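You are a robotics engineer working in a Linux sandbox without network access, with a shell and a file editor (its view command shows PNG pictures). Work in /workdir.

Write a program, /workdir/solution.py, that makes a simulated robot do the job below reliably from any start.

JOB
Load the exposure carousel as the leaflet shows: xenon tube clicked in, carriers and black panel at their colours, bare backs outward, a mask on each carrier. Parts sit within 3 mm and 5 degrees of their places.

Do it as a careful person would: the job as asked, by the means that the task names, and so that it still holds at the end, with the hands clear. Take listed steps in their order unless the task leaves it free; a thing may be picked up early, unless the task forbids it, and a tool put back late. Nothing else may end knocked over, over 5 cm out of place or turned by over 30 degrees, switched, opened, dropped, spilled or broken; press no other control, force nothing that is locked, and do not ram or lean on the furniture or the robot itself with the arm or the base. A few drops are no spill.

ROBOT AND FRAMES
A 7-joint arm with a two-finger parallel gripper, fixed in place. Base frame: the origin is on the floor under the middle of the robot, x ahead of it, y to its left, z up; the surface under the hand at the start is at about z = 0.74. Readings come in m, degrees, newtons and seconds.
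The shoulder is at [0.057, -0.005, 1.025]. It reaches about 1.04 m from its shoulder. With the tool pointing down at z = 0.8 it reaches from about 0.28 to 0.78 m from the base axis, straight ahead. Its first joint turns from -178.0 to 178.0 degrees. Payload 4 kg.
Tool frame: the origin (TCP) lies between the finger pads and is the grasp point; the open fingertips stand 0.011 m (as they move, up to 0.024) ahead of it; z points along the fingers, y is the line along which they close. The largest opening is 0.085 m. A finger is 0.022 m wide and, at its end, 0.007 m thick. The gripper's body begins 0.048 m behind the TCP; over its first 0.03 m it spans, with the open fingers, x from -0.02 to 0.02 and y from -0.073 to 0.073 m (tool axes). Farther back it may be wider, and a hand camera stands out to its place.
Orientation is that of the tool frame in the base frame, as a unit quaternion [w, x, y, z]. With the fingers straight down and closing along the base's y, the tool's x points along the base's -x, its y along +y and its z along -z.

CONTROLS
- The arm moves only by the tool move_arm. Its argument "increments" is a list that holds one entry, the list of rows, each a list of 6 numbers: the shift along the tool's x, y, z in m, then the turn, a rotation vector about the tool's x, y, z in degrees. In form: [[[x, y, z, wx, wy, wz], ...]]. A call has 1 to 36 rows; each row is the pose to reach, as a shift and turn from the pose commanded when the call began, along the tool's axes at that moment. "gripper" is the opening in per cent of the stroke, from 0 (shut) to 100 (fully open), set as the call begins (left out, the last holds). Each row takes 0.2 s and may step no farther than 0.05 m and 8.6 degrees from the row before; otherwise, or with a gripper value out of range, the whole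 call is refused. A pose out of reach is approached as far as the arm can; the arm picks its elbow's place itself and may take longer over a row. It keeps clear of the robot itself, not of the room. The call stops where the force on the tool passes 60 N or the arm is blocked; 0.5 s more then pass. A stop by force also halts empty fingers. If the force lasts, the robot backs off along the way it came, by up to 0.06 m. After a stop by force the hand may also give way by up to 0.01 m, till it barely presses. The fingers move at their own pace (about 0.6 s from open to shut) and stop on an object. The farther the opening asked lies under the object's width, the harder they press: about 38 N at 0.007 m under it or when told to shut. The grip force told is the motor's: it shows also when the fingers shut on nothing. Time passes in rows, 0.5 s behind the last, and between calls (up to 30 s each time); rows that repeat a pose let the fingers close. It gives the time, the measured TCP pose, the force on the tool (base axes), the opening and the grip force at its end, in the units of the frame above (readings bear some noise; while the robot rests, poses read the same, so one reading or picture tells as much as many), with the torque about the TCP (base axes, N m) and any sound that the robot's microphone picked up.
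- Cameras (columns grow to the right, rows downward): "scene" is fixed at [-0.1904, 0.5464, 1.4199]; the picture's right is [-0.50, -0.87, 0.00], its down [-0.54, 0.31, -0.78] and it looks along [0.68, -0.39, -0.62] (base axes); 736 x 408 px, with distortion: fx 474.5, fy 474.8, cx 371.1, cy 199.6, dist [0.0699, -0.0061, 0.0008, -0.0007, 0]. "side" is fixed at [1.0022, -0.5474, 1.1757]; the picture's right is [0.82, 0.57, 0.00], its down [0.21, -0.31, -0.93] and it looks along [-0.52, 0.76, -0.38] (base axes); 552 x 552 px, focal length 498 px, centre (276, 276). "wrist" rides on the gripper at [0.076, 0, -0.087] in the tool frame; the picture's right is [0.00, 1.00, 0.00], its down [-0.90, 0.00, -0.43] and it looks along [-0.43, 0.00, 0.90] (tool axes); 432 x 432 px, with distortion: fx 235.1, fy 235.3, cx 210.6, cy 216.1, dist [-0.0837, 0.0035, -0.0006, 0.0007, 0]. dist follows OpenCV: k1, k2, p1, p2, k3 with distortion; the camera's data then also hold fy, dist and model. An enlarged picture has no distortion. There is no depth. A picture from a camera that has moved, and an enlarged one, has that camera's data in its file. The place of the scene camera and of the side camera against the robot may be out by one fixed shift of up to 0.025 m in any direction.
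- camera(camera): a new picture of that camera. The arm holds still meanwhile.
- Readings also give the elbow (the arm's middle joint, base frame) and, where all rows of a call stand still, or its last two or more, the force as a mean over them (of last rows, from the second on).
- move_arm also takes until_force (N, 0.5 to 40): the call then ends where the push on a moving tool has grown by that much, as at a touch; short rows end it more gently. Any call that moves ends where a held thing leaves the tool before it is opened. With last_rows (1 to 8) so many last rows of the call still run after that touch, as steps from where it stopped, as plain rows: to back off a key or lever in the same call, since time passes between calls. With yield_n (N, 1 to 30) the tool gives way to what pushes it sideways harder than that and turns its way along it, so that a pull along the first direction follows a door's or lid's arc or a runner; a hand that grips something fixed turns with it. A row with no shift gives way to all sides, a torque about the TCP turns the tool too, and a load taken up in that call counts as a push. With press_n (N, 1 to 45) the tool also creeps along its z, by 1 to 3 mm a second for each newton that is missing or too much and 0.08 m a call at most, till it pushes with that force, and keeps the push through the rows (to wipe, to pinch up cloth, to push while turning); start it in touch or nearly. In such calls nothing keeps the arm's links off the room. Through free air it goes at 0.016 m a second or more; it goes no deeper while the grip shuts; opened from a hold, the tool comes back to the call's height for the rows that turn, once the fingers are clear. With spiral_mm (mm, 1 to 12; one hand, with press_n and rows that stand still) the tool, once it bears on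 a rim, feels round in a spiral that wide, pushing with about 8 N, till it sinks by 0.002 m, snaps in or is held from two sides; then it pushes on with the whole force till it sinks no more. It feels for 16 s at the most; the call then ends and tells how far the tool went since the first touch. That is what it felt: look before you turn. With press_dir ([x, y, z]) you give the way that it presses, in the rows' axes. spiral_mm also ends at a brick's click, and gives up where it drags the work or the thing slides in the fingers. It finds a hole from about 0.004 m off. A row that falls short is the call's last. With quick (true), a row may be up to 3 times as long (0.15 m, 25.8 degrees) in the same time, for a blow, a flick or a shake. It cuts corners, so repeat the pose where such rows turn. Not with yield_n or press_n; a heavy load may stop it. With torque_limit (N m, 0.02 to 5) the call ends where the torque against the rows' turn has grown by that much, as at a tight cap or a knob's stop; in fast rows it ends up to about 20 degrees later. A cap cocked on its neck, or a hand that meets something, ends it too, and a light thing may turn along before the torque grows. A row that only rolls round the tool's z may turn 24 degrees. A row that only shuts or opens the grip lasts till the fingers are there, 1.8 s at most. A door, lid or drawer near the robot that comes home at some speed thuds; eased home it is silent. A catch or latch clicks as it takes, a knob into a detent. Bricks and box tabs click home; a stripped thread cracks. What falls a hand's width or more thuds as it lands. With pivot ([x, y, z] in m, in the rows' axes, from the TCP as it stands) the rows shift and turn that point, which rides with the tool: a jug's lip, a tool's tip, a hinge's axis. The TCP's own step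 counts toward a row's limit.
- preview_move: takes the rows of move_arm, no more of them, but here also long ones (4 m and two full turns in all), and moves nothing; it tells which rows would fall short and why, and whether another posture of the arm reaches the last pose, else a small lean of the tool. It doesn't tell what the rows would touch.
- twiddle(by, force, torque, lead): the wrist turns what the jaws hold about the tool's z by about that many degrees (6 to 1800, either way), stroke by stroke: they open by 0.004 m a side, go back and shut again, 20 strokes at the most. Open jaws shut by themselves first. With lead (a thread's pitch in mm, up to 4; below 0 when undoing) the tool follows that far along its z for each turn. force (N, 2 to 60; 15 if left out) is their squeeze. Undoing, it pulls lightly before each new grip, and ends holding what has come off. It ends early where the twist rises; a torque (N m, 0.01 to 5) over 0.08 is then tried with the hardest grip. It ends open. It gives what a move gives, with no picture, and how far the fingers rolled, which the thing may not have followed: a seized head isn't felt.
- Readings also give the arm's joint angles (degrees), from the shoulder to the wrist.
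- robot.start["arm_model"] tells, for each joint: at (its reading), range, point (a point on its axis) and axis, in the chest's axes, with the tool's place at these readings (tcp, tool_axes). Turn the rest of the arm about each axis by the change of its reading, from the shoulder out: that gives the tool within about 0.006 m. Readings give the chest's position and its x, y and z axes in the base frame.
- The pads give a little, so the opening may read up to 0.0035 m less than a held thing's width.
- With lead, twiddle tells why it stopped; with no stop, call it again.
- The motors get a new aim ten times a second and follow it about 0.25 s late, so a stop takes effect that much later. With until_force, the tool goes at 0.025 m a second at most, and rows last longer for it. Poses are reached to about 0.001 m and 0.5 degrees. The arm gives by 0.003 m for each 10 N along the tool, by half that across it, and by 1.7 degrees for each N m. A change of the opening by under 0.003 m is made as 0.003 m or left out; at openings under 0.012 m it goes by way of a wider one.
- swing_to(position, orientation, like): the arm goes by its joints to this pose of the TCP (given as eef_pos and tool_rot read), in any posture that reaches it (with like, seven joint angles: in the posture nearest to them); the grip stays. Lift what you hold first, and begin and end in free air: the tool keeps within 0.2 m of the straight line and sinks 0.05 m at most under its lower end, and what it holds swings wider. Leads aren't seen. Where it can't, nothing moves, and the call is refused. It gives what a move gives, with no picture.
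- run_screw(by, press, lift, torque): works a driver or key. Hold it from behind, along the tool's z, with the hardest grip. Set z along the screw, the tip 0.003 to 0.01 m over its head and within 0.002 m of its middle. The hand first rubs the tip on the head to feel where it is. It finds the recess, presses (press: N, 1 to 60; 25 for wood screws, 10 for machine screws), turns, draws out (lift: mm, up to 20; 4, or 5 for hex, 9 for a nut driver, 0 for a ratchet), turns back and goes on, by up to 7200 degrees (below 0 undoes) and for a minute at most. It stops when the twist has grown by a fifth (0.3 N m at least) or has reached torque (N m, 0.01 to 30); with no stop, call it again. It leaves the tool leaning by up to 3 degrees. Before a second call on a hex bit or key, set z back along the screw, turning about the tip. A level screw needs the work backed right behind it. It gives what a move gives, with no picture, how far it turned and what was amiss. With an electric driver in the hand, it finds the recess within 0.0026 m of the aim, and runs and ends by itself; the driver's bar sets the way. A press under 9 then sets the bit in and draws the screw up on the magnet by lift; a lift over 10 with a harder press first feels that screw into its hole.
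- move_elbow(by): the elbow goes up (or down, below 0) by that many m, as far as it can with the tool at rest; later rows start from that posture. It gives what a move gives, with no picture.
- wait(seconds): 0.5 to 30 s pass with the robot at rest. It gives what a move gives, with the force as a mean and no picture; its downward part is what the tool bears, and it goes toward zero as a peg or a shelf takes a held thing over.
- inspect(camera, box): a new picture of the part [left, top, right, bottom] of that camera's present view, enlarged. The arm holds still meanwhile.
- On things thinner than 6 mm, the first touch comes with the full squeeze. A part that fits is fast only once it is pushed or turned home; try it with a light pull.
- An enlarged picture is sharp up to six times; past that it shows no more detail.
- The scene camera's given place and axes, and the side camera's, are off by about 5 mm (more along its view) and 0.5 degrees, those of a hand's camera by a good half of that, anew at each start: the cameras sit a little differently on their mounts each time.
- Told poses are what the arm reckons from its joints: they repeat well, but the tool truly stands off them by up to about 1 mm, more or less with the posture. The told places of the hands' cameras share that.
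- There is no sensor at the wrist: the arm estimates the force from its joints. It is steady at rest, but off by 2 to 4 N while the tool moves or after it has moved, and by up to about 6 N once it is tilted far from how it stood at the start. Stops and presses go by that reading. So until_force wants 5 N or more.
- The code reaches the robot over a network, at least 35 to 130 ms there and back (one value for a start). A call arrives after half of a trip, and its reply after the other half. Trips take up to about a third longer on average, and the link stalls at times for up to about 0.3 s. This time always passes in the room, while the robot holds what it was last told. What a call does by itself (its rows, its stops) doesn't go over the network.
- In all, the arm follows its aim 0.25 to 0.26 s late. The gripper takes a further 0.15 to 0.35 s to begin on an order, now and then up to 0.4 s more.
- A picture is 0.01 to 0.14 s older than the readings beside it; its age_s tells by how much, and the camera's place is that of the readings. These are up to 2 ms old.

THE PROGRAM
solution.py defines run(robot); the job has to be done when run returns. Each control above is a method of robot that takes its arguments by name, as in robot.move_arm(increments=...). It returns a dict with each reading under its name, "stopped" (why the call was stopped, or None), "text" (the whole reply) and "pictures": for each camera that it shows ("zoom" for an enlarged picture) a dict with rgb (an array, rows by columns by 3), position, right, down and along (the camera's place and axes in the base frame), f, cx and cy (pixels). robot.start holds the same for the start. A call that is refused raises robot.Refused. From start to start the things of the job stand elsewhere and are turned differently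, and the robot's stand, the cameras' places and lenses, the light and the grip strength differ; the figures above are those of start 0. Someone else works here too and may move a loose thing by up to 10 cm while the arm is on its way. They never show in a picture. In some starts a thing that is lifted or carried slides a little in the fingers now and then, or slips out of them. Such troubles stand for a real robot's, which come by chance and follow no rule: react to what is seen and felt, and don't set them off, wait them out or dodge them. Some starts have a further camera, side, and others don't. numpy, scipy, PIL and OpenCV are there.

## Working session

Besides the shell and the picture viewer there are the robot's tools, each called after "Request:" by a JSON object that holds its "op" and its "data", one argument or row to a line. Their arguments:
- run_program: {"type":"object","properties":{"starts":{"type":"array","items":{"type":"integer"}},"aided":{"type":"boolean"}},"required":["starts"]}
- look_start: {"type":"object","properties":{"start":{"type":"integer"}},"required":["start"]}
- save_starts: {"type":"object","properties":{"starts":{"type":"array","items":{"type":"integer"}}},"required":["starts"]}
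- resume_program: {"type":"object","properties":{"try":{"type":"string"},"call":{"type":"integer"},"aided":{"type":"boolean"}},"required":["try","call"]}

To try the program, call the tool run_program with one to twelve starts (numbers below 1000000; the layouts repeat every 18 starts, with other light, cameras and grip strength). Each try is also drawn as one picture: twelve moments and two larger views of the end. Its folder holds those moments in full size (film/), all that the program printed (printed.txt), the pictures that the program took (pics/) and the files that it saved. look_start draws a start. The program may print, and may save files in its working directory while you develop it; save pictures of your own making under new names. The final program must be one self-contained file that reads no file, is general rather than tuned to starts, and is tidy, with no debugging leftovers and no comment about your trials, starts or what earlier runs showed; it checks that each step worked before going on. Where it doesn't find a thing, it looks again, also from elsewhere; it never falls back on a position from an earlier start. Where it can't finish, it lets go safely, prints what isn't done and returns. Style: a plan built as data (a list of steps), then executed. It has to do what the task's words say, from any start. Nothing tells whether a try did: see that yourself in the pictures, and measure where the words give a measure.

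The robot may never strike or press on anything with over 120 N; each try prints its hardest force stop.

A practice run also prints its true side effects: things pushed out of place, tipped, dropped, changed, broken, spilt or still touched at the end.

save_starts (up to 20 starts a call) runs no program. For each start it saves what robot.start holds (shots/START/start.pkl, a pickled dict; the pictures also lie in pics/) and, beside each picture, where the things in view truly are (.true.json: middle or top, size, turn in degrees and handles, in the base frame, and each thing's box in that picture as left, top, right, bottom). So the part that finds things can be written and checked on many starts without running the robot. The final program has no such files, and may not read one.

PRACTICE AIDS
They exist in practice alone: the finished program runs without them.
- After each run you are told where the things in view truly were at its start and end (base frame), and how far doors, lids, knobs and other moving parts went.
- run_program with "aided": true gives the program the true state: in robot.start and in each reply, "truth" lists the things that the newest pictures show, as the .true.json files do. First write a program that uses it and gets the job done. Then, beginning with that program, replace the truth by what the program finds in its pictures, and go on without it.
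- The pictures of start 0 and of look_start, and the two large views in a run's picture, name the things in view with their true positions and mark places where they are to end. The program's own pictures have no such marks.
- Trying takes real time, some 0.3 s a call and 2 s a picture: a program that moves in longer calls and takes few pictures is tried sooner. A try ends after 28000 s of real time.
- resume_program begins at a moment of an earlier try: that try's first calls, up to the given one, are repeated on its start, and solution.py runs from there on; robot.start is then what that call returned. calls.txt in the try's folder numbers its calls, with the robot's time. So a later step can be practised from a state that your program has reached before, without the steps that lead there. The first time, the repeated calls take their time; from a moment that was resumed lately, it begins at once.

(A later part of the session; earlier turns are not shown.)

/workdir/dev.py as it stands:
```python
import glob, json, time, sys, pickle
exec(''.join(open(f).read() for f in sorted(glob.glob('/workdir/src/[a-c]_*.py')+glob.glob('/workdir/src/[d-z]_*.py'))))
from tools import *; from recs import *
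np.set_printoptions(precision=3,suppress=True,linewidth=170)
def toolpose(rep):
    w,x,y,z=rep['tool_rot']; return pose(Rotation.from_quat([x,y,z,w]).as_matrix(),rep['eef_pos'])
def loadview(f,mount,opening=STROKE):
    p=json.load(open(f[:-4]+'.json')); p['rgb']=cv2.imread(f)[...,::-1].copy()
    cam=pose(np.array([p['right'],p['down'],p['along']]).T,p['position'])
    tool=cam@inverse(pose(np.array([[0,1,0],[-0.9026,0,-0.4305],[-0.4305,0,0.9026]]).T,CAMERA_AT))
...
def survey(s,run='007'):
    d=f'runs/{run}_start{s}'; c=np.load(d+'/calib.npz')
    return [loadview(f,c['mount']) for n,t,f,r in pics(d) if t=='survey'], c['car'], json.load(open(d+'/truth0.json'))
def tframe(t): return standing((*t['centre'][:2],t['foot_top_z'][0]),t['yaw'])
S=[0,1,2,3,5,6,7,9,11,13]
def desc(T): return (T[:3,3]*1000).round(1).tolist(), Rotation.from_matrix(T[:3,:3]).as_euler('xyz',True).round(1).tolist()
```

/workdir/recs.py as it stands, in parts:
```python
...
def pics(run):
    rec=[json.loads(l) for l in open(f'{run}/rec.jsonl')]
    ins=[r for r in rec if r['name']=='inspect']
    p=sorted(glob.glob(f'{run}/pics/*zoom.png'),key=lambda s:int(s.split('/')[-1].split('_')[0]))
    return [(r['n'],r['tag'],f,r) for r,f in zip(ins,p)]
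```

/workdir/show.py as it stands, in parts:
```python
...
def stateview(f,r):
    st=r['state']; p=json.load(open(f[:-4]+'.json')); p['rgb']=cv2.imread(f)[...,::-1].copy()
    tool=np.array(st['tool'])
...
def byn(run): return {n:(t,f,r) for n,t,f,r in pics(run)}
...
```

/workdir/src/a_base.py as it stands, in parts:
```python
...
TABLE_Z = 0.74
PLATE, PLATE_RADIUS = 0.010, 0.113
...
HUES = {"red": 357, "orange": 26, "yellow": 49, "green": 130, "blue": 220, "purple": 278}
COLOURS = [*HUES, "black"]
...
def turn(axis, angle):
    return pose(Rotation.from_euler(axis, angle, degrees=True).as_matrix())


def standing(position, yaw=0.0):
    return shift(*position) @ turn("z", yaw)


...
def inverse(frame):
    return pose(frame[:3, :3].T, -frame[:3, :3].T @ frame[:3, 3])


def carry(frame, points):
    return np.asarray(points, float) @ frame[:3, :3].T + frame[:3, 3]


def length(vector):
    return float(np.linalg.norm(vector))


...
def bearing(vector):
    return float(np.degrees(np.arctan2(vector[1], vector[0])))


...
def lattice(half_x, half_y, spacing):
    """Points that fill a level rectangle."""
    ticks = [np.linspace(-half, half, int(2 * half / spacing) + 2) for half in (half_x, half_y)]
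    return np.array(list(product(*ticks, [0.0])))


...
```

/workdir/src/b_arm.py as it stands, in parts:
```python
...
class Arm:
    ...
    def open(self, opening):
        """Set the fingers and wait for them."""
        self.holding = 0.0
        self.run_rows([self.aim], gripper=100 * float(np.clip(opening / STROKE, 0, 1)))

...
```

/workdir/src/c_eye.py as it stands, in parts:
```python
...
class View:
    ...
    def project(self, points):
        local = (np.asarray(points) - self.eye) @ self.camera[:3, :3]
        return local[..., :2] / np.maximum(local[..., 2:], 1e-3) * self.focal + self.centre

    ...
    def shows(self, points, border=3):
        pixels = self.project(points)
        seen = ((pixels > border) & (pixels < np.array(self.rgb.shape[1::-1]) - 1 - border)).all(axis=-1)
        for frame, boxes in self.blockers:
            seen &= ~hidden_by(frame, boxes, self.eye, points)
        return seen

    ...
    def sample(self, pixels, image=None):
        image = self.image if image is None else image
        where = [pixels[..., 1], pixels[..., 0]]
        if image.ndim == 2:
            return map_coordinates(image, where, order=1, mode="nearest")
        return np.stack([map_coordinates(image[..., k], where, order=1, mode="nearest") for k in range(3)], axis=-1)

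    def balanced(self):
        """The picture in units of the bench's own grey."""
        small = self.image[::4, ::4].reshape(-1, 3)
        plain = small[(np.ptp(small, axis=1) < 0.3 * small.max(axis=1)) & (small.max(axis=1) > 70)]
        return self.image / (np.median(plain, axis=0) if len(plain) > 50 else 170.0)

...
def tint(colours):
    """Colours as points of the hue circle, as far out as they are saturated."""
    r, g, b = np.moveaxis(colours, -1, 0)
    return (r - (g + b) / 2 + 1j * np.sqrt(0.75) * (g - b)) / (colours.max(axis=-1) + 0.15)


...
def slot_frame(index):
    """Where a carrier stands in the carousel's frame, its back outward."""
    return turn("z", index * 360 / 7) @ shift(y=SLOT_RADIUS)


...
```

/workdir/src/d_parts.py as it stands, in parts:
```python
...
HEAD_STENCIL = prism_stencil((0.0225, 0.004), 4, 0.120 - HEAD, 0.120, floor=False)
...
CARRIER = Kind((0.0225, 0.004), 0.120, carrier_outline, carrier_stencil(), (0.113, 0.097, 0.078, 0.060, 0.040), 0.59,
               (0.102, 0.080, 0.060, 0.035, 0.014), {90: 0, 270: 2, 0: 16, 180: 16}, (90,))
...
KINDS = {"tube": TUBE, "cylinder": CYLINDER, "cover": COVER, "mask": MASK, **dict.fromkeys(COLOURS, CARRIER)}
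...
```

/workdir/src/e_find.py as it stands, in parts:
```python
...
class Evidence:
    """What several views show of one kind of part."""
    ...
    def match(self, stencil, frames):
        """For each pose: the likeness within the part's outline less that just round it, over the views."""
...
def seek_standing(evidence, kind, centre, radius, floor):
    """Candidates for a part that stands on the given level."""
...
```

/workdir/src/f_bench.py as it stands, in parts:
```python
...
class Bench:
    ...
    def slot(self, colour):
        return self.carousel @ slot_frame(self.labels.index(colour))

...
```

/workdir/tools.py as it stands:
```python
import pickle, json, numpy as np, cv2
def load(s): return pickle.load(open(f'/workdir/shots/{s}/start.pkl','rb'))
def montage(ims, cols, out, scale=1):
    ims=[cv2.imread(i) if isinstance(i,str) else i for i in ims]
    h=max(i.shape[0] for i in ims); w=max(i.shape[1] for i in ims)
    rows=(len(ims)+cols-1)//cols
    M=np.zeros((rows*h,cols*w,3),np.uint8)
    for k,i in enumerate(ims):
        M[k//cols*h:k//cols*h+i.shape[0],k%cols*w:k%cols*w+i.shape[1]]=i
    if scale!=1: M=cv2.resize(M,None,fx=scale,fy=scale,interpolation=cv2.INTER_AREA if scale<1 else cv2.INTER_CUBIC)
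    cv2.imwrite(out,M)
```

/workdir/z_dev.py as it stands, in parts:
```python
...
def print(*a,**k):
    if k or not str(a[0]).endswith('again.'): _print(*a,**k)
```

```bash
cd /workdir; grep -E "^(measure_carousel|take_stock|look_over|confirm|perform)" runs/017_start129/log.txt | cut -c1-260 | head -50; cat sp.py; cat show.py | head -60
```

```text
measure_carousel 29 -> True ([583.4, 229.7, 750.0], [0.0, 0.0, -70.7]) ([0.2, 4.6, 5.1], [0.1, -0.1, 0.3]) cpu 1.0
take_stock 63 -> [('green', None)] [] cpu 11.3
perform 63 ===== tube to the centre
look_over 78 -> ([287.5, 385.1, 750.0], [0.0, 0.0, 159.5]) [] cpu 3.0
look_over 86 -> ([287.5, 385.1, 750.0], [0.0, 0.0, 159.5]) [] cpu 2.9
look_over 95 -> ([287.5, 385.1, 750.0], [0.0, 0.0, 159.5]) [] cpu 3.1
confirm 134 -> tube True   cpu 0.1
perform 134 ===== cylinder to the centre
confirm 167 -> cylinder True   cpu 0.1
perform 167 ===== cover to the centre
confirm 191 -> cover True   cpu 0.3
perform 191 ===== green to the green slot
confirm 195 -> green False   cpu 0.4
look_over 203 -> ([287.5, 385.1, 750.0], [0.0, 0.0, 159.5]) [] cpu 2.3
look_over 211 -> ([287.5, 385.1, 750.0], [0.0, 0.0, 159.5]) [] cpu 2.0
look_over 219 -> ([287.5, 385.1, 750.0], [0.0, 0.0, 159.5]) [] cpu 2.3
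look_over 227 -> ([287.5, 385.1, 750.0], [0.0, 0.0, 159.5]) [] cpu 2.6
look_over 236 -> ([287.5, 385.1, 750.0], [0.0, 0.0, 159.5]) [] cpu 2.9
look_over 244 -> ([287.5, 385.1, 750.0], [0.0, 0.0, 159.5]) [] cpu 2.1
look_over 252 -> ([287.5, 385.1, 750.0], [0.0, 0.0, 159.5]) [] cpu 3.0
confirm 296 -> green True   cpu 0.2
perform 296 ===== blue to the blue slot
confirm 333 -> blue True   cpu 0.3
perform 333 ===== yellow to the yellow slot
confirm 366 -> yellow False   cpu 0.4
confirm 370 -> yellow False   cpu 0.4
look_over 378 -> ([287.5, 385.1, 750.0], [0.0, 0.0, 159.5]) [] cpu 2.1
confirm 422 -> yellow True   cpu 0.2
perform 422 ===== purple to the purple slot
confirm 453 -> purple True   cpu 0.3
perform 453 ===== red to the red slot
confirm 487 -> red False   cpu 0.5
confirm 491 -> red False   cpu 0.5
look_over 499 -> ([287.5, 385.1, 750.0], [0.0, 0.0, 159.5]) [] cpu 2.2
confirm 541 -> red True   cpu 0.2
perform 541 ===== orange to the orange slot
confirm 580 -> orange False   cpu 0.4
confirm 584 -> orange False   cpu 0.4
look_over 594 -> ([287.5, 385.1, 750.0], [0.0, 0.0, 159.5]) [] cpu 2.0
confirm 633 -> orange True   cpu 0.2
perform 633 ===== black to the black slot
confirm 672 -> black False   cpu 0.3
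confirm 676 -> black False   cpu 0.2
look_over 685 -> ([287.5, 385.1, 750.0], [0.0, 0.0, 159.5]) [] cpu 2.5
look_over 709 -> ([287.5, 385.1, 750.0], [0.0, 0.0, 159.5]) [] cpu 2.3
look_over 743 -> ([287.5, 385.1, 750.0], [0.0, 0.0, 159.5]) [] cpu 2.3
look_over 768 -> ([287.5, 385.1, 750.0], [0.0, 0.0, 159.5]) [] cpu 2.6
look_over 793 -> ([287.5, 385.1, 750.0], [0.0, 0.0, 159.5]) [] cpu 2.8
look_over 818 -> ([287.5, 385.1, 750.0], [0.0, 0.0, 159.5]) [] cpu 2.2
confirm 838 -> black False   cpu 0.3
# sp.py run n1,n2,... [scale] [cols]: the last picture at or before each call, with the believed part drawn
from show import *
run='runs/'+sys.argv[1]; P=pics(run); ims=[]
for n in map(int,sys.argv[2].split(',')):
    k,t,f,r=[p for p in P if p[0]<=n][-1]; im=cv2.imread(f); cv2.putText(im,'%d %s'%(k,t.split('/')[-1]),(4,18),0,.6,(0,0,255),2); ims.append(im)
montage(ims,int(sys.argv[4]) if len(sys.argv)>4 else 4,'m1.png',float(sys.argv[3]) if len(sys.argv)>3 else 0.75)
from dev import *
def stateview(f,r):
    st=r['state']; p=json.load(open(f[:-4]+'.json')); p['rgb']=cv2.imread(f)[...,::-1].copy()
    tool=np.array(st['tool'])
    return View(p,np.array(st['mount']),(tool,hand_boxes(st['opening'])[:-2])), st
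def draw(im,v,outline,frame,col):
    e=outline(carry(inverse(frame),v.eye)); P=carry(frame,e[:,:3]); ok=v.shows(P)
    for q,o in zip(v.project(P),ok):
        if o: cv2.circle(im,(int(q[0]*16),int(q[1]*16)),20,col,-1,cv2.LINE_AA,4)
def byn(run): return {n:(t,f,r) for n,t,f,r in pics(run)}
class _R: pass
def jobfrom(st,s=0):
    r=_R(); r.start=load(s); J=Job(r); B=J.bench
    B.carousel,B.rack,B.labels=np.array(st['car']),np.array(st['rack']),st['labels']; J.camera.mount=np.array(st['mount'])
    for p,(n,f,pl) in zip(B.parts,st['parts']): p.frame=None if f is None else np.array(f); p.step=Step(n,n if n in COLOURS else None) if pl else None
    B.stood=[np.array(g) for g in st['ground']] if 'ground' in st else [p.middle() for p in B.parts if p.frame is not None and p.kind in (MASK,COVER,CYLINDER)]
    return J
```

View /workdir/runs/017_start129/film.png

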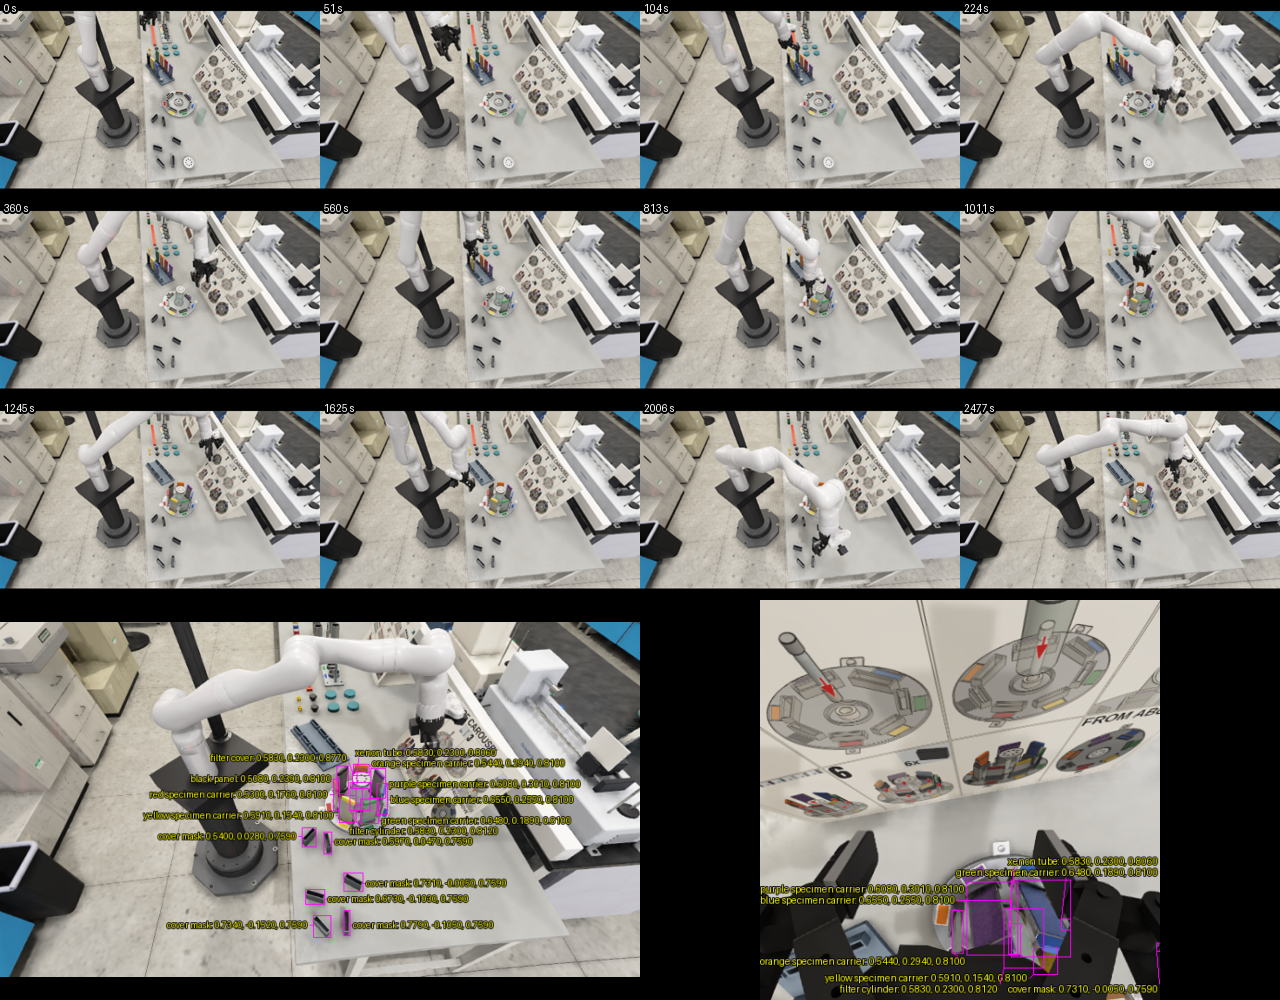

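```bash
cd /workdir; python3 - <<'E'
from show import *
P=pics('runs/017_start129')
print([(n,t) for n,t,f,r in P if n<70])
E
python3 sp.py 017_start129 32,34,36,59,61,63,333,366,453,487,672,296 0.75 4
```

```text
[(3, ''), (6, 'measure_carousel'), (10, 'measure_carousel'), (13, 'measure_carousel'), (16, 'measure_carousel'), (19, 'measure_carousel'), (22, 'measure_carousel'), (25, 'measure_carousel'), (29, 'measure_carousel'), (32, 'take_stock'), (34, 'take_stock'), (36, 'take_stock'), (38, 'take_stock'), (40, 'take_stock'), (42, 'take_stock'), (44, 'take_stock'), (46, 'take_stock'), (48, 'take_stock'), (50, 'take_stock'), (52, 'take_stock'), (54, 'take_stock'), (56, 'take_stock'), (58, 'take_stock'), (60, 'take_stock'), (63, 'take_stock'), (66, 'tube>centre/t/examine'), (69, 'tube>centre/t/examine')]
```

View /workdir/m1.png

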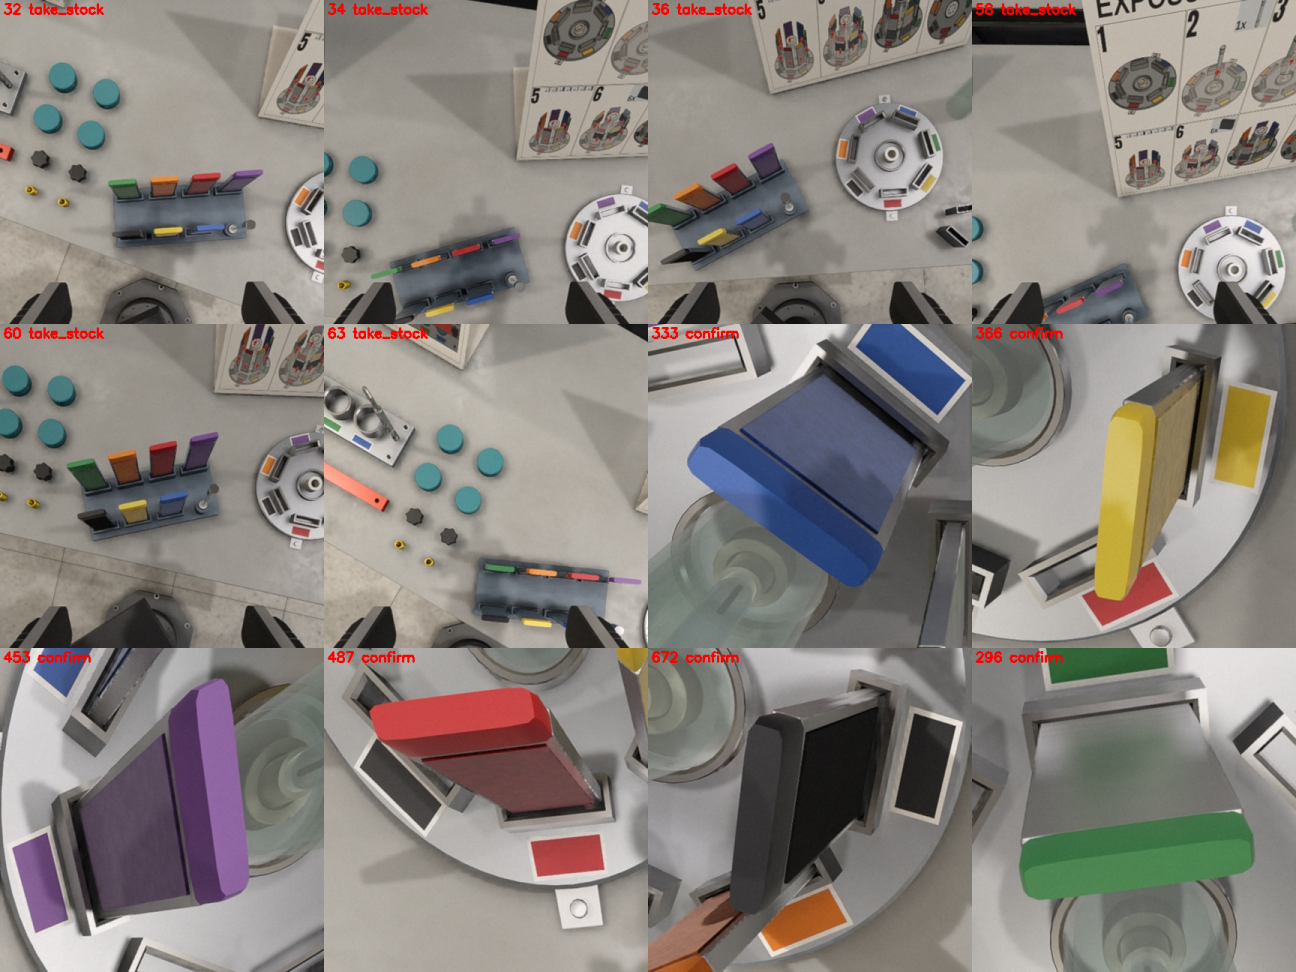

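```bash
cd /workdir; cat dev.py | head -40; cat > t53.py <<'E'
from show import *
run='runs/017_start129'; P=byn(run)
views=[stateview(*P[n][1:])[0] for n in range(32,47,2)]
st=P[32][2]['state']; car=np.array(st['car'])
for name in HUES:
    r=seek_standing(Evidence(views,name),CARRIER,car[:3,3],0.6,TABLE_Z+PLATE)
    print(name,[(round(s,2),(f[:2,3]*1000).round().tolist(),round(bearing(f[:3,0]))) for s,f in r[:3]])
E
python3 t53.py
```

```text
import glob, json, time, sys, pickle
exec(''.join(open(f).read() for f in sorted(glob.glob('/workdir/src/[a-c]_*.py')+glob.glob('/workdir/src/[d-z]_*.py'))))
from tools import *; from recs import *
np.set_printoptions(precision=3,suppress=True,linewidth=170)
def toolpose(rep):
    w,x,y,z=rep['tool_rot']; return pose(Rotation.from_quat([x,y,z,w]).as_matrix(),rep['eef_pos'])
def loadview(f,mount,opening=STROKE):
    p=json.load(open(f[:-4]+'.json')); p['rgb']=cv2.imread(f)[...,::-1].copy()
    cam=pose(np.array([p['right'],p['down'],p['along']]).T,p['position'])
    tool=cam@inverse(pose(np.array([[0,1,0],[-0.9026,0,-0.4305],[-0.4305,0,0.9026]]).T,CAMERA_AT))
    return View(p,mount,(tool,hand_boxes(opening)[:-2]))
def survey(s,run='007'):
    d=f'runs/{run}_start{s}'; c=np.load(d+'/calib.npz')
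    return [loadview(f,c['mount']) for n,t,f,r in pics(d) if t=='survey'], c['car'], json.load(open(d+'/truth0.json'))
def tframe(t): return standing((*t['centre'][:2],t['foot_top_z'][0]),t['yaw'])
S=[0,1,2,3,5,6,7,9,11,13]
def desc(T): return (T[:3,3]*1000).round(1).tolist(), Rotation.from_matrix(T[:3,:3]).as_euler('xyz',True).round(1).tolist()
red [(np.float64(0.99), [332.0, 411.0], 158)]
orange [(np.float64(1.0), [271.0, 434.0], 163), (np.float64(0.42), [703.0, 372.0], 50)]
yellow [(np.float64(1.0), [243.0, 359.0], 159), (np.float64(0.15), [265.0, 434.0], -17)]
green [(np.float64(0.49), [209.0, 455.0], 153)]
blue [(np.float64(1.0), [305.0, 336.0], 159)]
purple [(np.float64(0.96), [395.0, 388.0], 162)]
```

```bash
cd /workdir; cat > t53.py <<'E'
from show import *
run='runs/017_start129'; P=byn(run)
views=[stateview(*P[n][1:])[0] for n in range(32,47,2)]
st=P[32][2]['state']; car=np.array(st['car'])
ev=Evidence(views,'green'); fr=standing((.21,.457,.75),-21)
ims=[]
for v,c in zip(views,ev.cues):
    e=Evidence([v],'green'); print(e.match(HEAD_STENCIL,fr[None])*2, v.project(carry(fr,(0,0,.115))), v.shows(carry(fr,[(0,0,.115)])))
    p=v.project(carry(fr,(0,0,.113))).astype(int)
    if 0<p[0]<400 and 0<p[1]<400:
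        print(v.balanced()[p[1],p[0]], tint(v.balanced()[p[1],p[0]]), np.degrees(np.angle(tint(v.balanced()[p[1],p[0]]))))
        a=v.rgb[...,::-1].copy(); b=cv2.cvtColor((np.nan_to_num(c[1:-1,1:-1],nan=.3)*255).astype(np.uint8),cv2.COLOR_GRAY2BGR)
        for im in (a,b):
            im=np.pad(im,((60,60),(60,60),(0,0)))[p[1]:p[1]+120,p[0]:p[0]+120]; ims.append(cv2.resize(im,None,fx=3,fy=3))
montage(ims,4,'m1.png',0.8)
E
python3 t53.py
```

```text
[0.844] [163.484 242.698] [ True]
[0.564 0.952 0.646] (-0.21320271+0.24092312j) 131.50693
[0.] [ 81.254 363.645] [ True]
[0.609 0.966 0.668] (-0.18601207+0.23154007j) 128.77731
[0.] [  3.183 281.053] [ True]
[0.586 0.939 0.649] (-0.19083029+0.23016208j) 129.66255
[0.] [-66.884 452.647] [False]
[0.] [-127.67   405.527] [False]
[0.] [-163.948  612.273] [False]
[0.] [-188.593  556.14 ] [False]
[0.] [-196.576  740.155] [False]
```

View /workdir/m1.png

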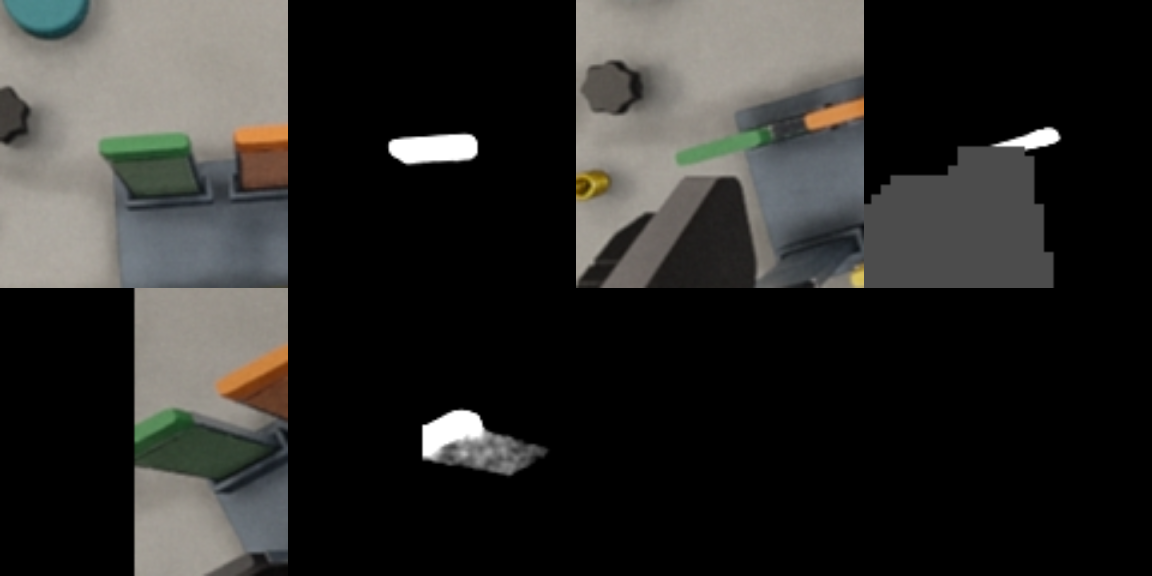

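```bash
cd /workdir; cat > t54.py <<'E'
# colours of carrier faces in recorded views
from show import *
rows=[]
patch=carry(turn('x',90),lattice(0.014,0.03,0.005))+[0,0,0.064]
for run in sorted(glob.glob('runs/01[567]_start*')):
    bad=run.endswith('129') or run.endswith('123')
    P=pics(run); seen={}
    for n,t,f,r in P:
        st=r['state']
        if not st or st['rack'] is None and not t.startswith('take_stock'): continue
        tag=t.split('/')[-1]
        if tag not in('confirm','take_stock','look_over'): continue
        if tag=='confirm' and t.split('>')[0] not in COLOURS and not t.startswith('review'): continue
        if tag=='take_stock':
            st2=[p[3]['state'] for p in P if p[1].endswith('examine')][0]; parts=st2['parts']
        else: parts=st['parts']
        if bad: continue
        v,st=stateview(f,r); parts=[(a,np.array(b),c) for a,b,c in parts if b is not None]
        if tag=='confirm' and not t.startswith('review'):
            nm=t.split('>')[0]; slot=np.array(st['car'])@slot_frame(st['labels'].index(nm))
            if not any(a==nm and length(b[:3,3]-slot[:3,3])<.003 for a,b,c in parts): continue
        bal=v.balanced()
        for nm,fr,done in parts:
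            if nm not in COLOURS or fr[2,2]<.995: continue
            if tag=='confirm' and not t.startswith('review') and nm!=t.split('>')[0]: continue
            v.blockers=[v.hand]+[(b,KINDS[a].box) for a,b,c in parts if a!=nm]
            e=carry(inverse(fr),v.eye); side=np.sign(e[1]); cosv=abs(e[1])/length(e-[0,0,.06])
            pts=carry(fr,patch+[0,side*.004,0]); ok=v.shows(pts)
            hp=carry(fr,lattice(.016,.001,.004)+[0,0,.12]); okh=v.shows(hp)
            if ok.mean()<.4 or okh.mean()<.5: continue
            c=v.sample(v.project(pts[ok]),bal); h=np.median(v.sample(v.project(hp[okh]),bal),axis=0)
            rows.append((run,n,tag,nm,side,cosv,length(e),c,h))
pickle.dump(rows,open('faces.pkl','wb')); print(len(rows))
E
time python3 t54.py
```

```text
1966
real	0m27.149s
user	0m24.423s
sys	0m0.687s
```

```bash
cd /workdir; cat > t55.py <<'E'
from show import *
rows=pickle.load(open('faces.pkl','rb'))
for nm in COLOURS:
    for side in (-1,1):
      for tags in (('confirm',),('take_stock','look_over')):
        vals=[]
        for run,n,tag,a,s,cosv,d,c,h in rows:
            if a!=nm or s!=side or tag not in tags or cosv<.12: continue
            if nm=='black': x=np.median(c.mean(1)); y=x/h.mean()
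            else:
                t=(tint(c)*np.exp(-1j*np.radians(HUES[nm]))).real; x=np.median(t); y=x/abs(tint(h))
            vals.append((x,y))
        if vals: vals=np.array(vals); print(nm,'front' if side<0 else 'back ',tags[0][:5],len(vals),np.percentile(vals[:,0],[0,2,10,50,90,98,100]).round(2),np.percentile(vals[:,1],[0,2,10,50,90,98,100]).round(2))
E
python3 t55.py
```

```text
red front take_ 157 [0.2  0.21 0.24 0.35 0.46 0.52 0.53] [0.36 0.38 0.43 0.64 0.84 0.94 0.99]
red back  confi 64 [0.06 0.07 0.08 0.13 0.18 0.21 0.28] [0.09 0.12 0.14 0.21 0.28 0.32 7.4 ]
red back  take_ 36 [-0.06 -0.06 -0.06  0.    0.13  0.16  0.16] [-0.14 -0.13 -0.11  0.    0.23  0.28  0.29]
orange front take_ 144 [0.24 0.26 0.28 0.42 0.49 0.54 0.56] [0.43 0.44 0.56 0.81 0.99 1.16 1.46]
orange back  confi 63 [0.07 0.09 0.1  0.15 0.19 0.21 0.21] [0.19 0.19 0.22 0.32 0.38 0.42 0.46]
orange back  take_ 16 [-0.07 -0.07 -0.06 -0.03  0.09  0.1   0.1 ] [-0.17 -0.16 -0.13 -0.05  0.21  0.22  0.22]
yellow front take_ 113 [0.24 0.26 0.28 0.35 0.49 0.51 0.52] [  0.47   0.54   0.58   0.77   1.13   1.48 155.86]
yellow back  confi 68 [0.07 0.07 0.08 0.12 0.17 0.19 0.23] [0.11 0.13 0.14 0.22 0.31 0.38 0.4 ]
yellow back  take_ 42 [-0.23 -0.23 -0.21 -0.02  0.12  0.14  0.15] [-0.52 -0.51 -0.48 -0.03  0.23  0.54  1.6 ]
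green front take_ 139 [0.07 0.09 0.1  0.19 0.26 0.31 0.32] [0.22 0.27 0.31 0.6  0.85 0.95 1.04]
green back  confi 62 [0.   0.   0.02 0.03 0.05 0.06 0.07] [0.01 0.01 0.05 0.08 0.14 0.16 0.18]
green back  take_ 21 [0.   0.   0.01 0.02 0.04 0.05 0.06] [0.01 0.01 0.02 0.06 0.14 0.16 0.17]
blue front take_ 123 [0.06 0.06 0.15 0.24 0.37 0.4  0.43] [ 0.14  0.14  0.35  0.53  0.8   0.91 53.61]
blue back  confi 60 [0.03 0.03 0.04 0.07 0.1  0.11 0.12] [0.05 0.06 0.09 0.13 0.18 0.2  0.22]
blue back  take_ 33 [0.07 0.07 0.07 0.1  0.22 0.23 0.24] [0.16 0.16 0.17 0.25 0.51 0.56 0.61]
purple front take_ 159 [0.1  0.11 0.12 0.18 0.26 0.29 0.31] [0.33 0.37 0.42 0.58 0.85 0.96 1.25]
purple back  confi 63 [0.01 0.01 0.02 0.06 0.07 0.09 0.1 ] [0.03 0.04 0.07 0.16 0.23 0.24 0.25]
purple back  take_ 25 [0.01 0.02 0.02 0.04 0.06 0.07 0.08] [0.05 0.05 0.09 0.13 0.23 0.24 0.24]
black front take_ 103 [0.04 0.07 0.07 0.09 0.11 0.13 0.14] [0.06 0.14 0.15 0.21 0.34 0.51 0.58]
black back  confi 44 [0.8  0.81 0.86 0.92 0.95 0.96 0.97] [1.02 1.09 1.16 1.34 1.49 1.61 1.62]
black back  take_ 33 [0.36 0.36 0.41 0.59 0.75 0.75 0.76] [0.78 0.8  0.85 1.43 1.86 1.87 1.88]
```

```bash
cd /workdir; cat > t55.py <<'E'
from show import *
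rows=pickle.load(open('faces.pkl','rb'))
for nm in COLOURS:
    for side in (-1,1):
      for tags in (('confirm',),('take_stock','look_over')):
        vals=[]
        for run,n,tag,a,s,cosv,d,c,h in rows:
            if a!=nm or s!=side or tag not in tags or cosv<.12: continue
            x=np.median(c.min(1)); y=cosv
            vals.append((x,y))
        if vals: vals=np.array(vals); print(nm,'front' if side<0 else 'back ',tags[0][:5],len(vals),np.percentile(vals[:,0],[0,2,10,50,90,98,100]).round(2),np.percentile(vals[:,1],[0,50,100]).round(2))
run='runs/017_start129'; P=byn(run)
patch=carry(turn('x',90),lattice(0.014,0.03,0.005))+[0,0,0.064]
for n,nm in ((333,'blue'),(366,'yellow'),(453,'purple'),(487,'red'),(580,'orange'),(672,'black'),(296,'green'),(422,'yellow'),(541,'red')):
    v,st=stateview(*P[n][1:]); fr=np.array(st['car'])@slot_frame(st['labels'].index(nm))
    c=v.sample(v.project(carry(fr,patch+[0,.004,0])),v.balanced()); print(nm,np.median(c,0),np.median(np.abs(tint(c))), 'bench', np.median(v.image/v.balanced(),axis=(0,1)))
E
python3 t55.py
```

```text
red front take_ 157 [0.12 0.16 0.18 0.3  0.41 0.49 0.54] [0.14 0.37 0.66]
red back  confi 64 [0.64 0.74 0.77 0.84 0.87 0.89 0.89] [0.3  0.32 0.34]
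red back  take_ 36 [0.46 0.46 0.46 0.58 0.67 0.7  0.72] [0.14 0.31 0.49]
orange front take_ 144 [0.15 0.16 0.21 0.3  0.43 0.49 0.57] [0.14 0.42 0.69]
orange back  confi 63 [0.6  0.62 0.68 0.76 0.89 0.93 0.97] [0.29 0.32 0.34]
orange back  take_ 16 [0.52 0.53 0.55 0.62 0.69 0.69 0.69] [0.14 0.27 0.42]
yellow front take_ 113 [0.13 0.16 0.21 0.4  0.51 0.56 0.6 ] [0.12 0.29 0.61]
yellow back  confi 68 [0.74 0.74 0.83 0.9  0.97 0.99 1.  ] [0.3  0.32 0.34]
yellow back  take_ 42 [0.25 0.26 0.29 0.48 0.73 0.79 0.82] [0.13 0.21 0.59]
green front take_ 139 [0.08 0.16 0.2  0.3  0.46 0.53 0.64] [0.13 0.38 0.69]
green back  confi 62 [0.76 0.78 0.82 0.88 0.93 0.95 0.96] [0.3  0.32 0.33]
green back  take_ 21 [0.55 0.55 0.56 0.63 0.65 0.7  0.72] [0.16 0.23 0.35]
blue front take_ 123 [0.19 0.21 0.23 0.37 0.49 0.54 0.6 ] [0.13 0.3  0.6 ]
blue back  confi 60 [0.63 0.73 0.83 0.88 0.94 0.96 0.97] [0.18 0.31 0.33]
blue back  take_ 33 [0.23 0.24 0.26 0.37 0.61 0.72 0.83] [0.12 0.23 0.43]
purple front take_ 159 [0.19 0.22 0.26 0.36 0.48 0.53 0.58] [0.13 0.33 0.66]
purple back  confi 63 [0.65 0.68 0.73 0.86 0.96 0.98 1.  ] [0.3  0.31 0.34]
purple back  take_ 25 [0.45 0.46 0.5  0.57 0.67 0.74 0.75] [0.12 0.21 0.45]
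black front take_ 103 [0.04 0.06 0.07 0.09 0.11 0.12 0.13] [0.13 0.27 0.61]
black back  confi 44 [0.79 0.79 0.85 0.91 0.94 0.95 0.97] [0.3  0.32 0.33]
black back  take_ 33 [0.28 0.3  0.34 0.59 0.74 0.75 0.75] [0.13 0.25 0.55]
blue [0.79  0.83  1.039] 0.19860247 bench [110.985 112.842 115.288]
yellow [0.964 0.873 0.649] 0.25065786 bench [146.069 141.958 135.996]
purple [0.654 0.544 0.689] 0.15913615 bench [129.675 130.034 126.233]
red [0.621 0.423 0.437] 0.24740589 bench [168.612 164.013 156.577]
orange [1.401 1.023 0.856] 0.31298828 bench [129.752 130.649 124.718]
black [0.167 0.164 0.163] 0.019586101 bench [126.711 123.555 118.755]
green [0.825 0.873 0.814] 0.05283797 bench [129.728 129.419 125.96 ]
yellow [1.182 1.061 0.829] 0.22591043 bench [124.044 121.759 116.471]
red [1.085 0.843 0.856] 0.1867874 bench [124.    119.321 114.218]
```

```bash
cd /workdir; sed -i 's/rows.append((run,n,tag,nm,side,cosv,length(e),c,h))/rows.append((run,n,tag,nm,side,cosv,length(e),c,h,patch[ok]))/; s/0.014,0.03,0.005))+\[0,0,0.064\]/0.016,0.034,0.004))+[0,0,0.064]/' t54.py; python3 t54.py; cat > t55.py <<'E'
from show import *
rows=pickle.load(open('faces.pkl','rb'))
def feats(nm,c,p):
    t=(tint(c)*np.exp(-1j*np.radians(HUES[nm]))).real
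    up=p[:,2]>.088
    return np.percentile(t,15), (np.median(t[up]) if up.any() else np.nan)
for nm in HUES:
    for side,tags in ((-1,('take_stock','look_over')),(1,('confirm',))):
        vals=np.array([feats(nm,c,p) for run,n,tag,a,s,cosv,d,c,h,p in rows if a==nm and s==side and tag in tags and cosv>.25])
        print(nm,'front' if side<0 else 'back ',tags[0][:5],len(vals),*[np.nanpercentile(vals[:,k],[0,2,10,50,90,98,100]).round(2) for k in range(2)])
run='runs/017_start129'; P=byn(run)
patch=carry(turn('x',90),lattice(0.016,0.034,0.004))+[0,0,0.064]
for n,nm in ((333,'blue'),(366,'yellow'),(453,'purple'),(487,'red'),(580,'orange'),(296,'green'),(422,'yellow'),(541,'red')):
    v,st=stateview(*P[n][1:]); fr=np.array(st['car'])@slot_frame(st['labels'].index(nm))
    c=v.sample(v.project(carry(fr,patch+[0,.004,0])),v.balanced()); print(nm,np.round(feats(nm,c,patch),2))
E
python3 t55.py
```

```text
1970
red front take_ 110 [0.24 0.26 0.29 0.37 0.45 0.49 0.5 ] [0.28 0.29 0.32 0.4  0.48 0.53 0.54]
red back  confi 64 [-0.01  0.    0.01  0.05  0.06  0.08  0.18] [0.01 0.02 0.04 0.08 0.1  0.13 0.64]
orange front take_ 112 [0.31 0.32 0.34 0.42 0.47 0.52 0.52] [0.34 0.35 0.37 0.45 0.5  0.55 0.57]
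orange back  confi 63 [-0.04 -0.03 -0.02  0.05  0.08  0.1   0.11] [0.   0.01 0.02 0.12 0.15 0.15 0.15]
yellow front take_ 68 [0.25 0.29 0.31 0.37 0.49 0.51 0.51] [0.32 0.33 0.35 0.41 0.51 0.52 0.53]
yellow back  confi 68 [-0.01 -0.    0.    0.03  0.05  0.08  0.1 ] [0.04 0.05 0.06 0.08 0.11 0.13 0.15]
green front take_ 102 [0.05 0.1  0.14 0.18 0.24 0.29 0.3 ] [0.13 0.14 0.17 0.22 0.27 0.32 0.33]
green back  confi 62 [-0.02 -0.02 -0.01 -0.    0.01  0.02  0.02] [-0.01  0.    0.01  0.02  0.03  0.04  0.05]
blue front take_ 81 [0.05 0.05 0.19 0.28 0.36 0.39 0.41] [0.2  0.2  0.22 0.3  0.39 0.4  0.43]
blue back  confi 58 [-0.02 -0.02 -0.01  0.01  0.02  0.03  0.04] [-0.01 -0.    0.    0.02  0.04  0.06  0.07]
purple front take_ 110 [0.12 0.13 0.14 0.19 0.25 0.28 0.3 ] [0.13 0.15 0.16 0.22 0.27 0.29 0.31]
purple back  confi 63 [-0.02 -0.02 -0.02  0.02  0.03  0.04  0.04] [-0.01 -0.01 -0.    0.02  0.04  0.05  0.05]
blue [0.18 0.22]
yellow [0.24 0.45]
purple [0.15 0.17]
red [0.24 0.26]
orange [0.3  0.31]
green [0.01 0.03]
yellow [0.07 0.15]
red [0.06 0.1 ]
```

```bash
cd /workdir; for r in runs/0*_start*; do [ -f $r/log.txt ] && grep -q "^FORCED" $r/log.txt && continue; [ -f $r/log.txt ] && grep -m1 "^!!" $r/log.txt | sed "s|^|$r |" ; done | cut -c1-130; ls runs | sed 's/_start.*//' | uniq -c | tr '\n' ' '
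```

```text
runs/008_start0 !! 32 take_stock the arm did not get across
runs/008_start1 !! 73 tube>centre/put it sticks on the way down
runs/008_start2 !! 70 tube>centre/put it sticks on the way down
runs/008_start3 !! 83 tube>centre/put it sticks on the way down
runs/009_start0 !! 129 cover>centre/put it slipped out of the fingers
runs/009_start2 !! 268 red>red/put it slipped out of the fingers
runs/009_start3 !! 180 yellow>yellow/put it slipped out of the fingers
runs/011_start0 !! 159 green>green/put it slipped out of the fingers
runs/011_start2 !! 93 cylinder>centre/put it slipped out of the fingers
runs/011_start3 !! 129 cover>centre/pick the fingers did not close on it
runs/011_start4 !! 155 tube>centre/put it does not go into its guide
runs/011_start5 !! 234 blue>blue/put it slipped out of the fingers
runs/014_start5 !! 16 black>black/next_move no grip gets at the black
runs/015_start100 !! 524 mask>blue/put it slipped out of the fingers
runs/015_start102 !! 297 purple>purple/put it slipped out of the fingers
runs/015_start104 !! 211 yellow>yellow/put it slipped out of the fingers
runs/015_start108 !! 313 purple>purple/put it slipped out of the fingers
runs/015_start109 !! 327 orange>orange/put it slipped out of the fingers
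runs/015_start111 !! 125 cover>centre/examine it is not where it was seen
runs/016_start115 !! 561 mask>purple/t/put it slipped out of the fingers
runs/016_start118 !! 356 black>black/t/examine the arm did not get across
runs/016_start119 !! 412 mask>red/t/put it slipped out of the fingers
runs/016_start120 !! 88 cylinder>centre/t/put it slipped out of the fingers
runs/016_start122 !! 451 mask>orange/t/put it slipped out of the fingers
runs/016_start123 !! 207 yellow>yellow/t/put it slipped out of the fingers
runs/017_start124 !! 112 cover>centre/t/examine it is not where it was seen
runs/017_start126 !! 196 blue>blue/t/put it slipped out of the fingers
runs/017_start129 !! 69 tube>centre/t/examine it is not where it was seen
runs/017_start130 !! 399 mask>red/t/put it slipped out of the fingers
runs/017_start134 !! 118 cylinder>centre/t/put it slipped out of the fingers
      1 002       1 003       1 004       3 005       1 006      10 007       4 008       4 009       6 010       6 011       4 012       8 013       1 014      12 015      12 016      12 017 
```

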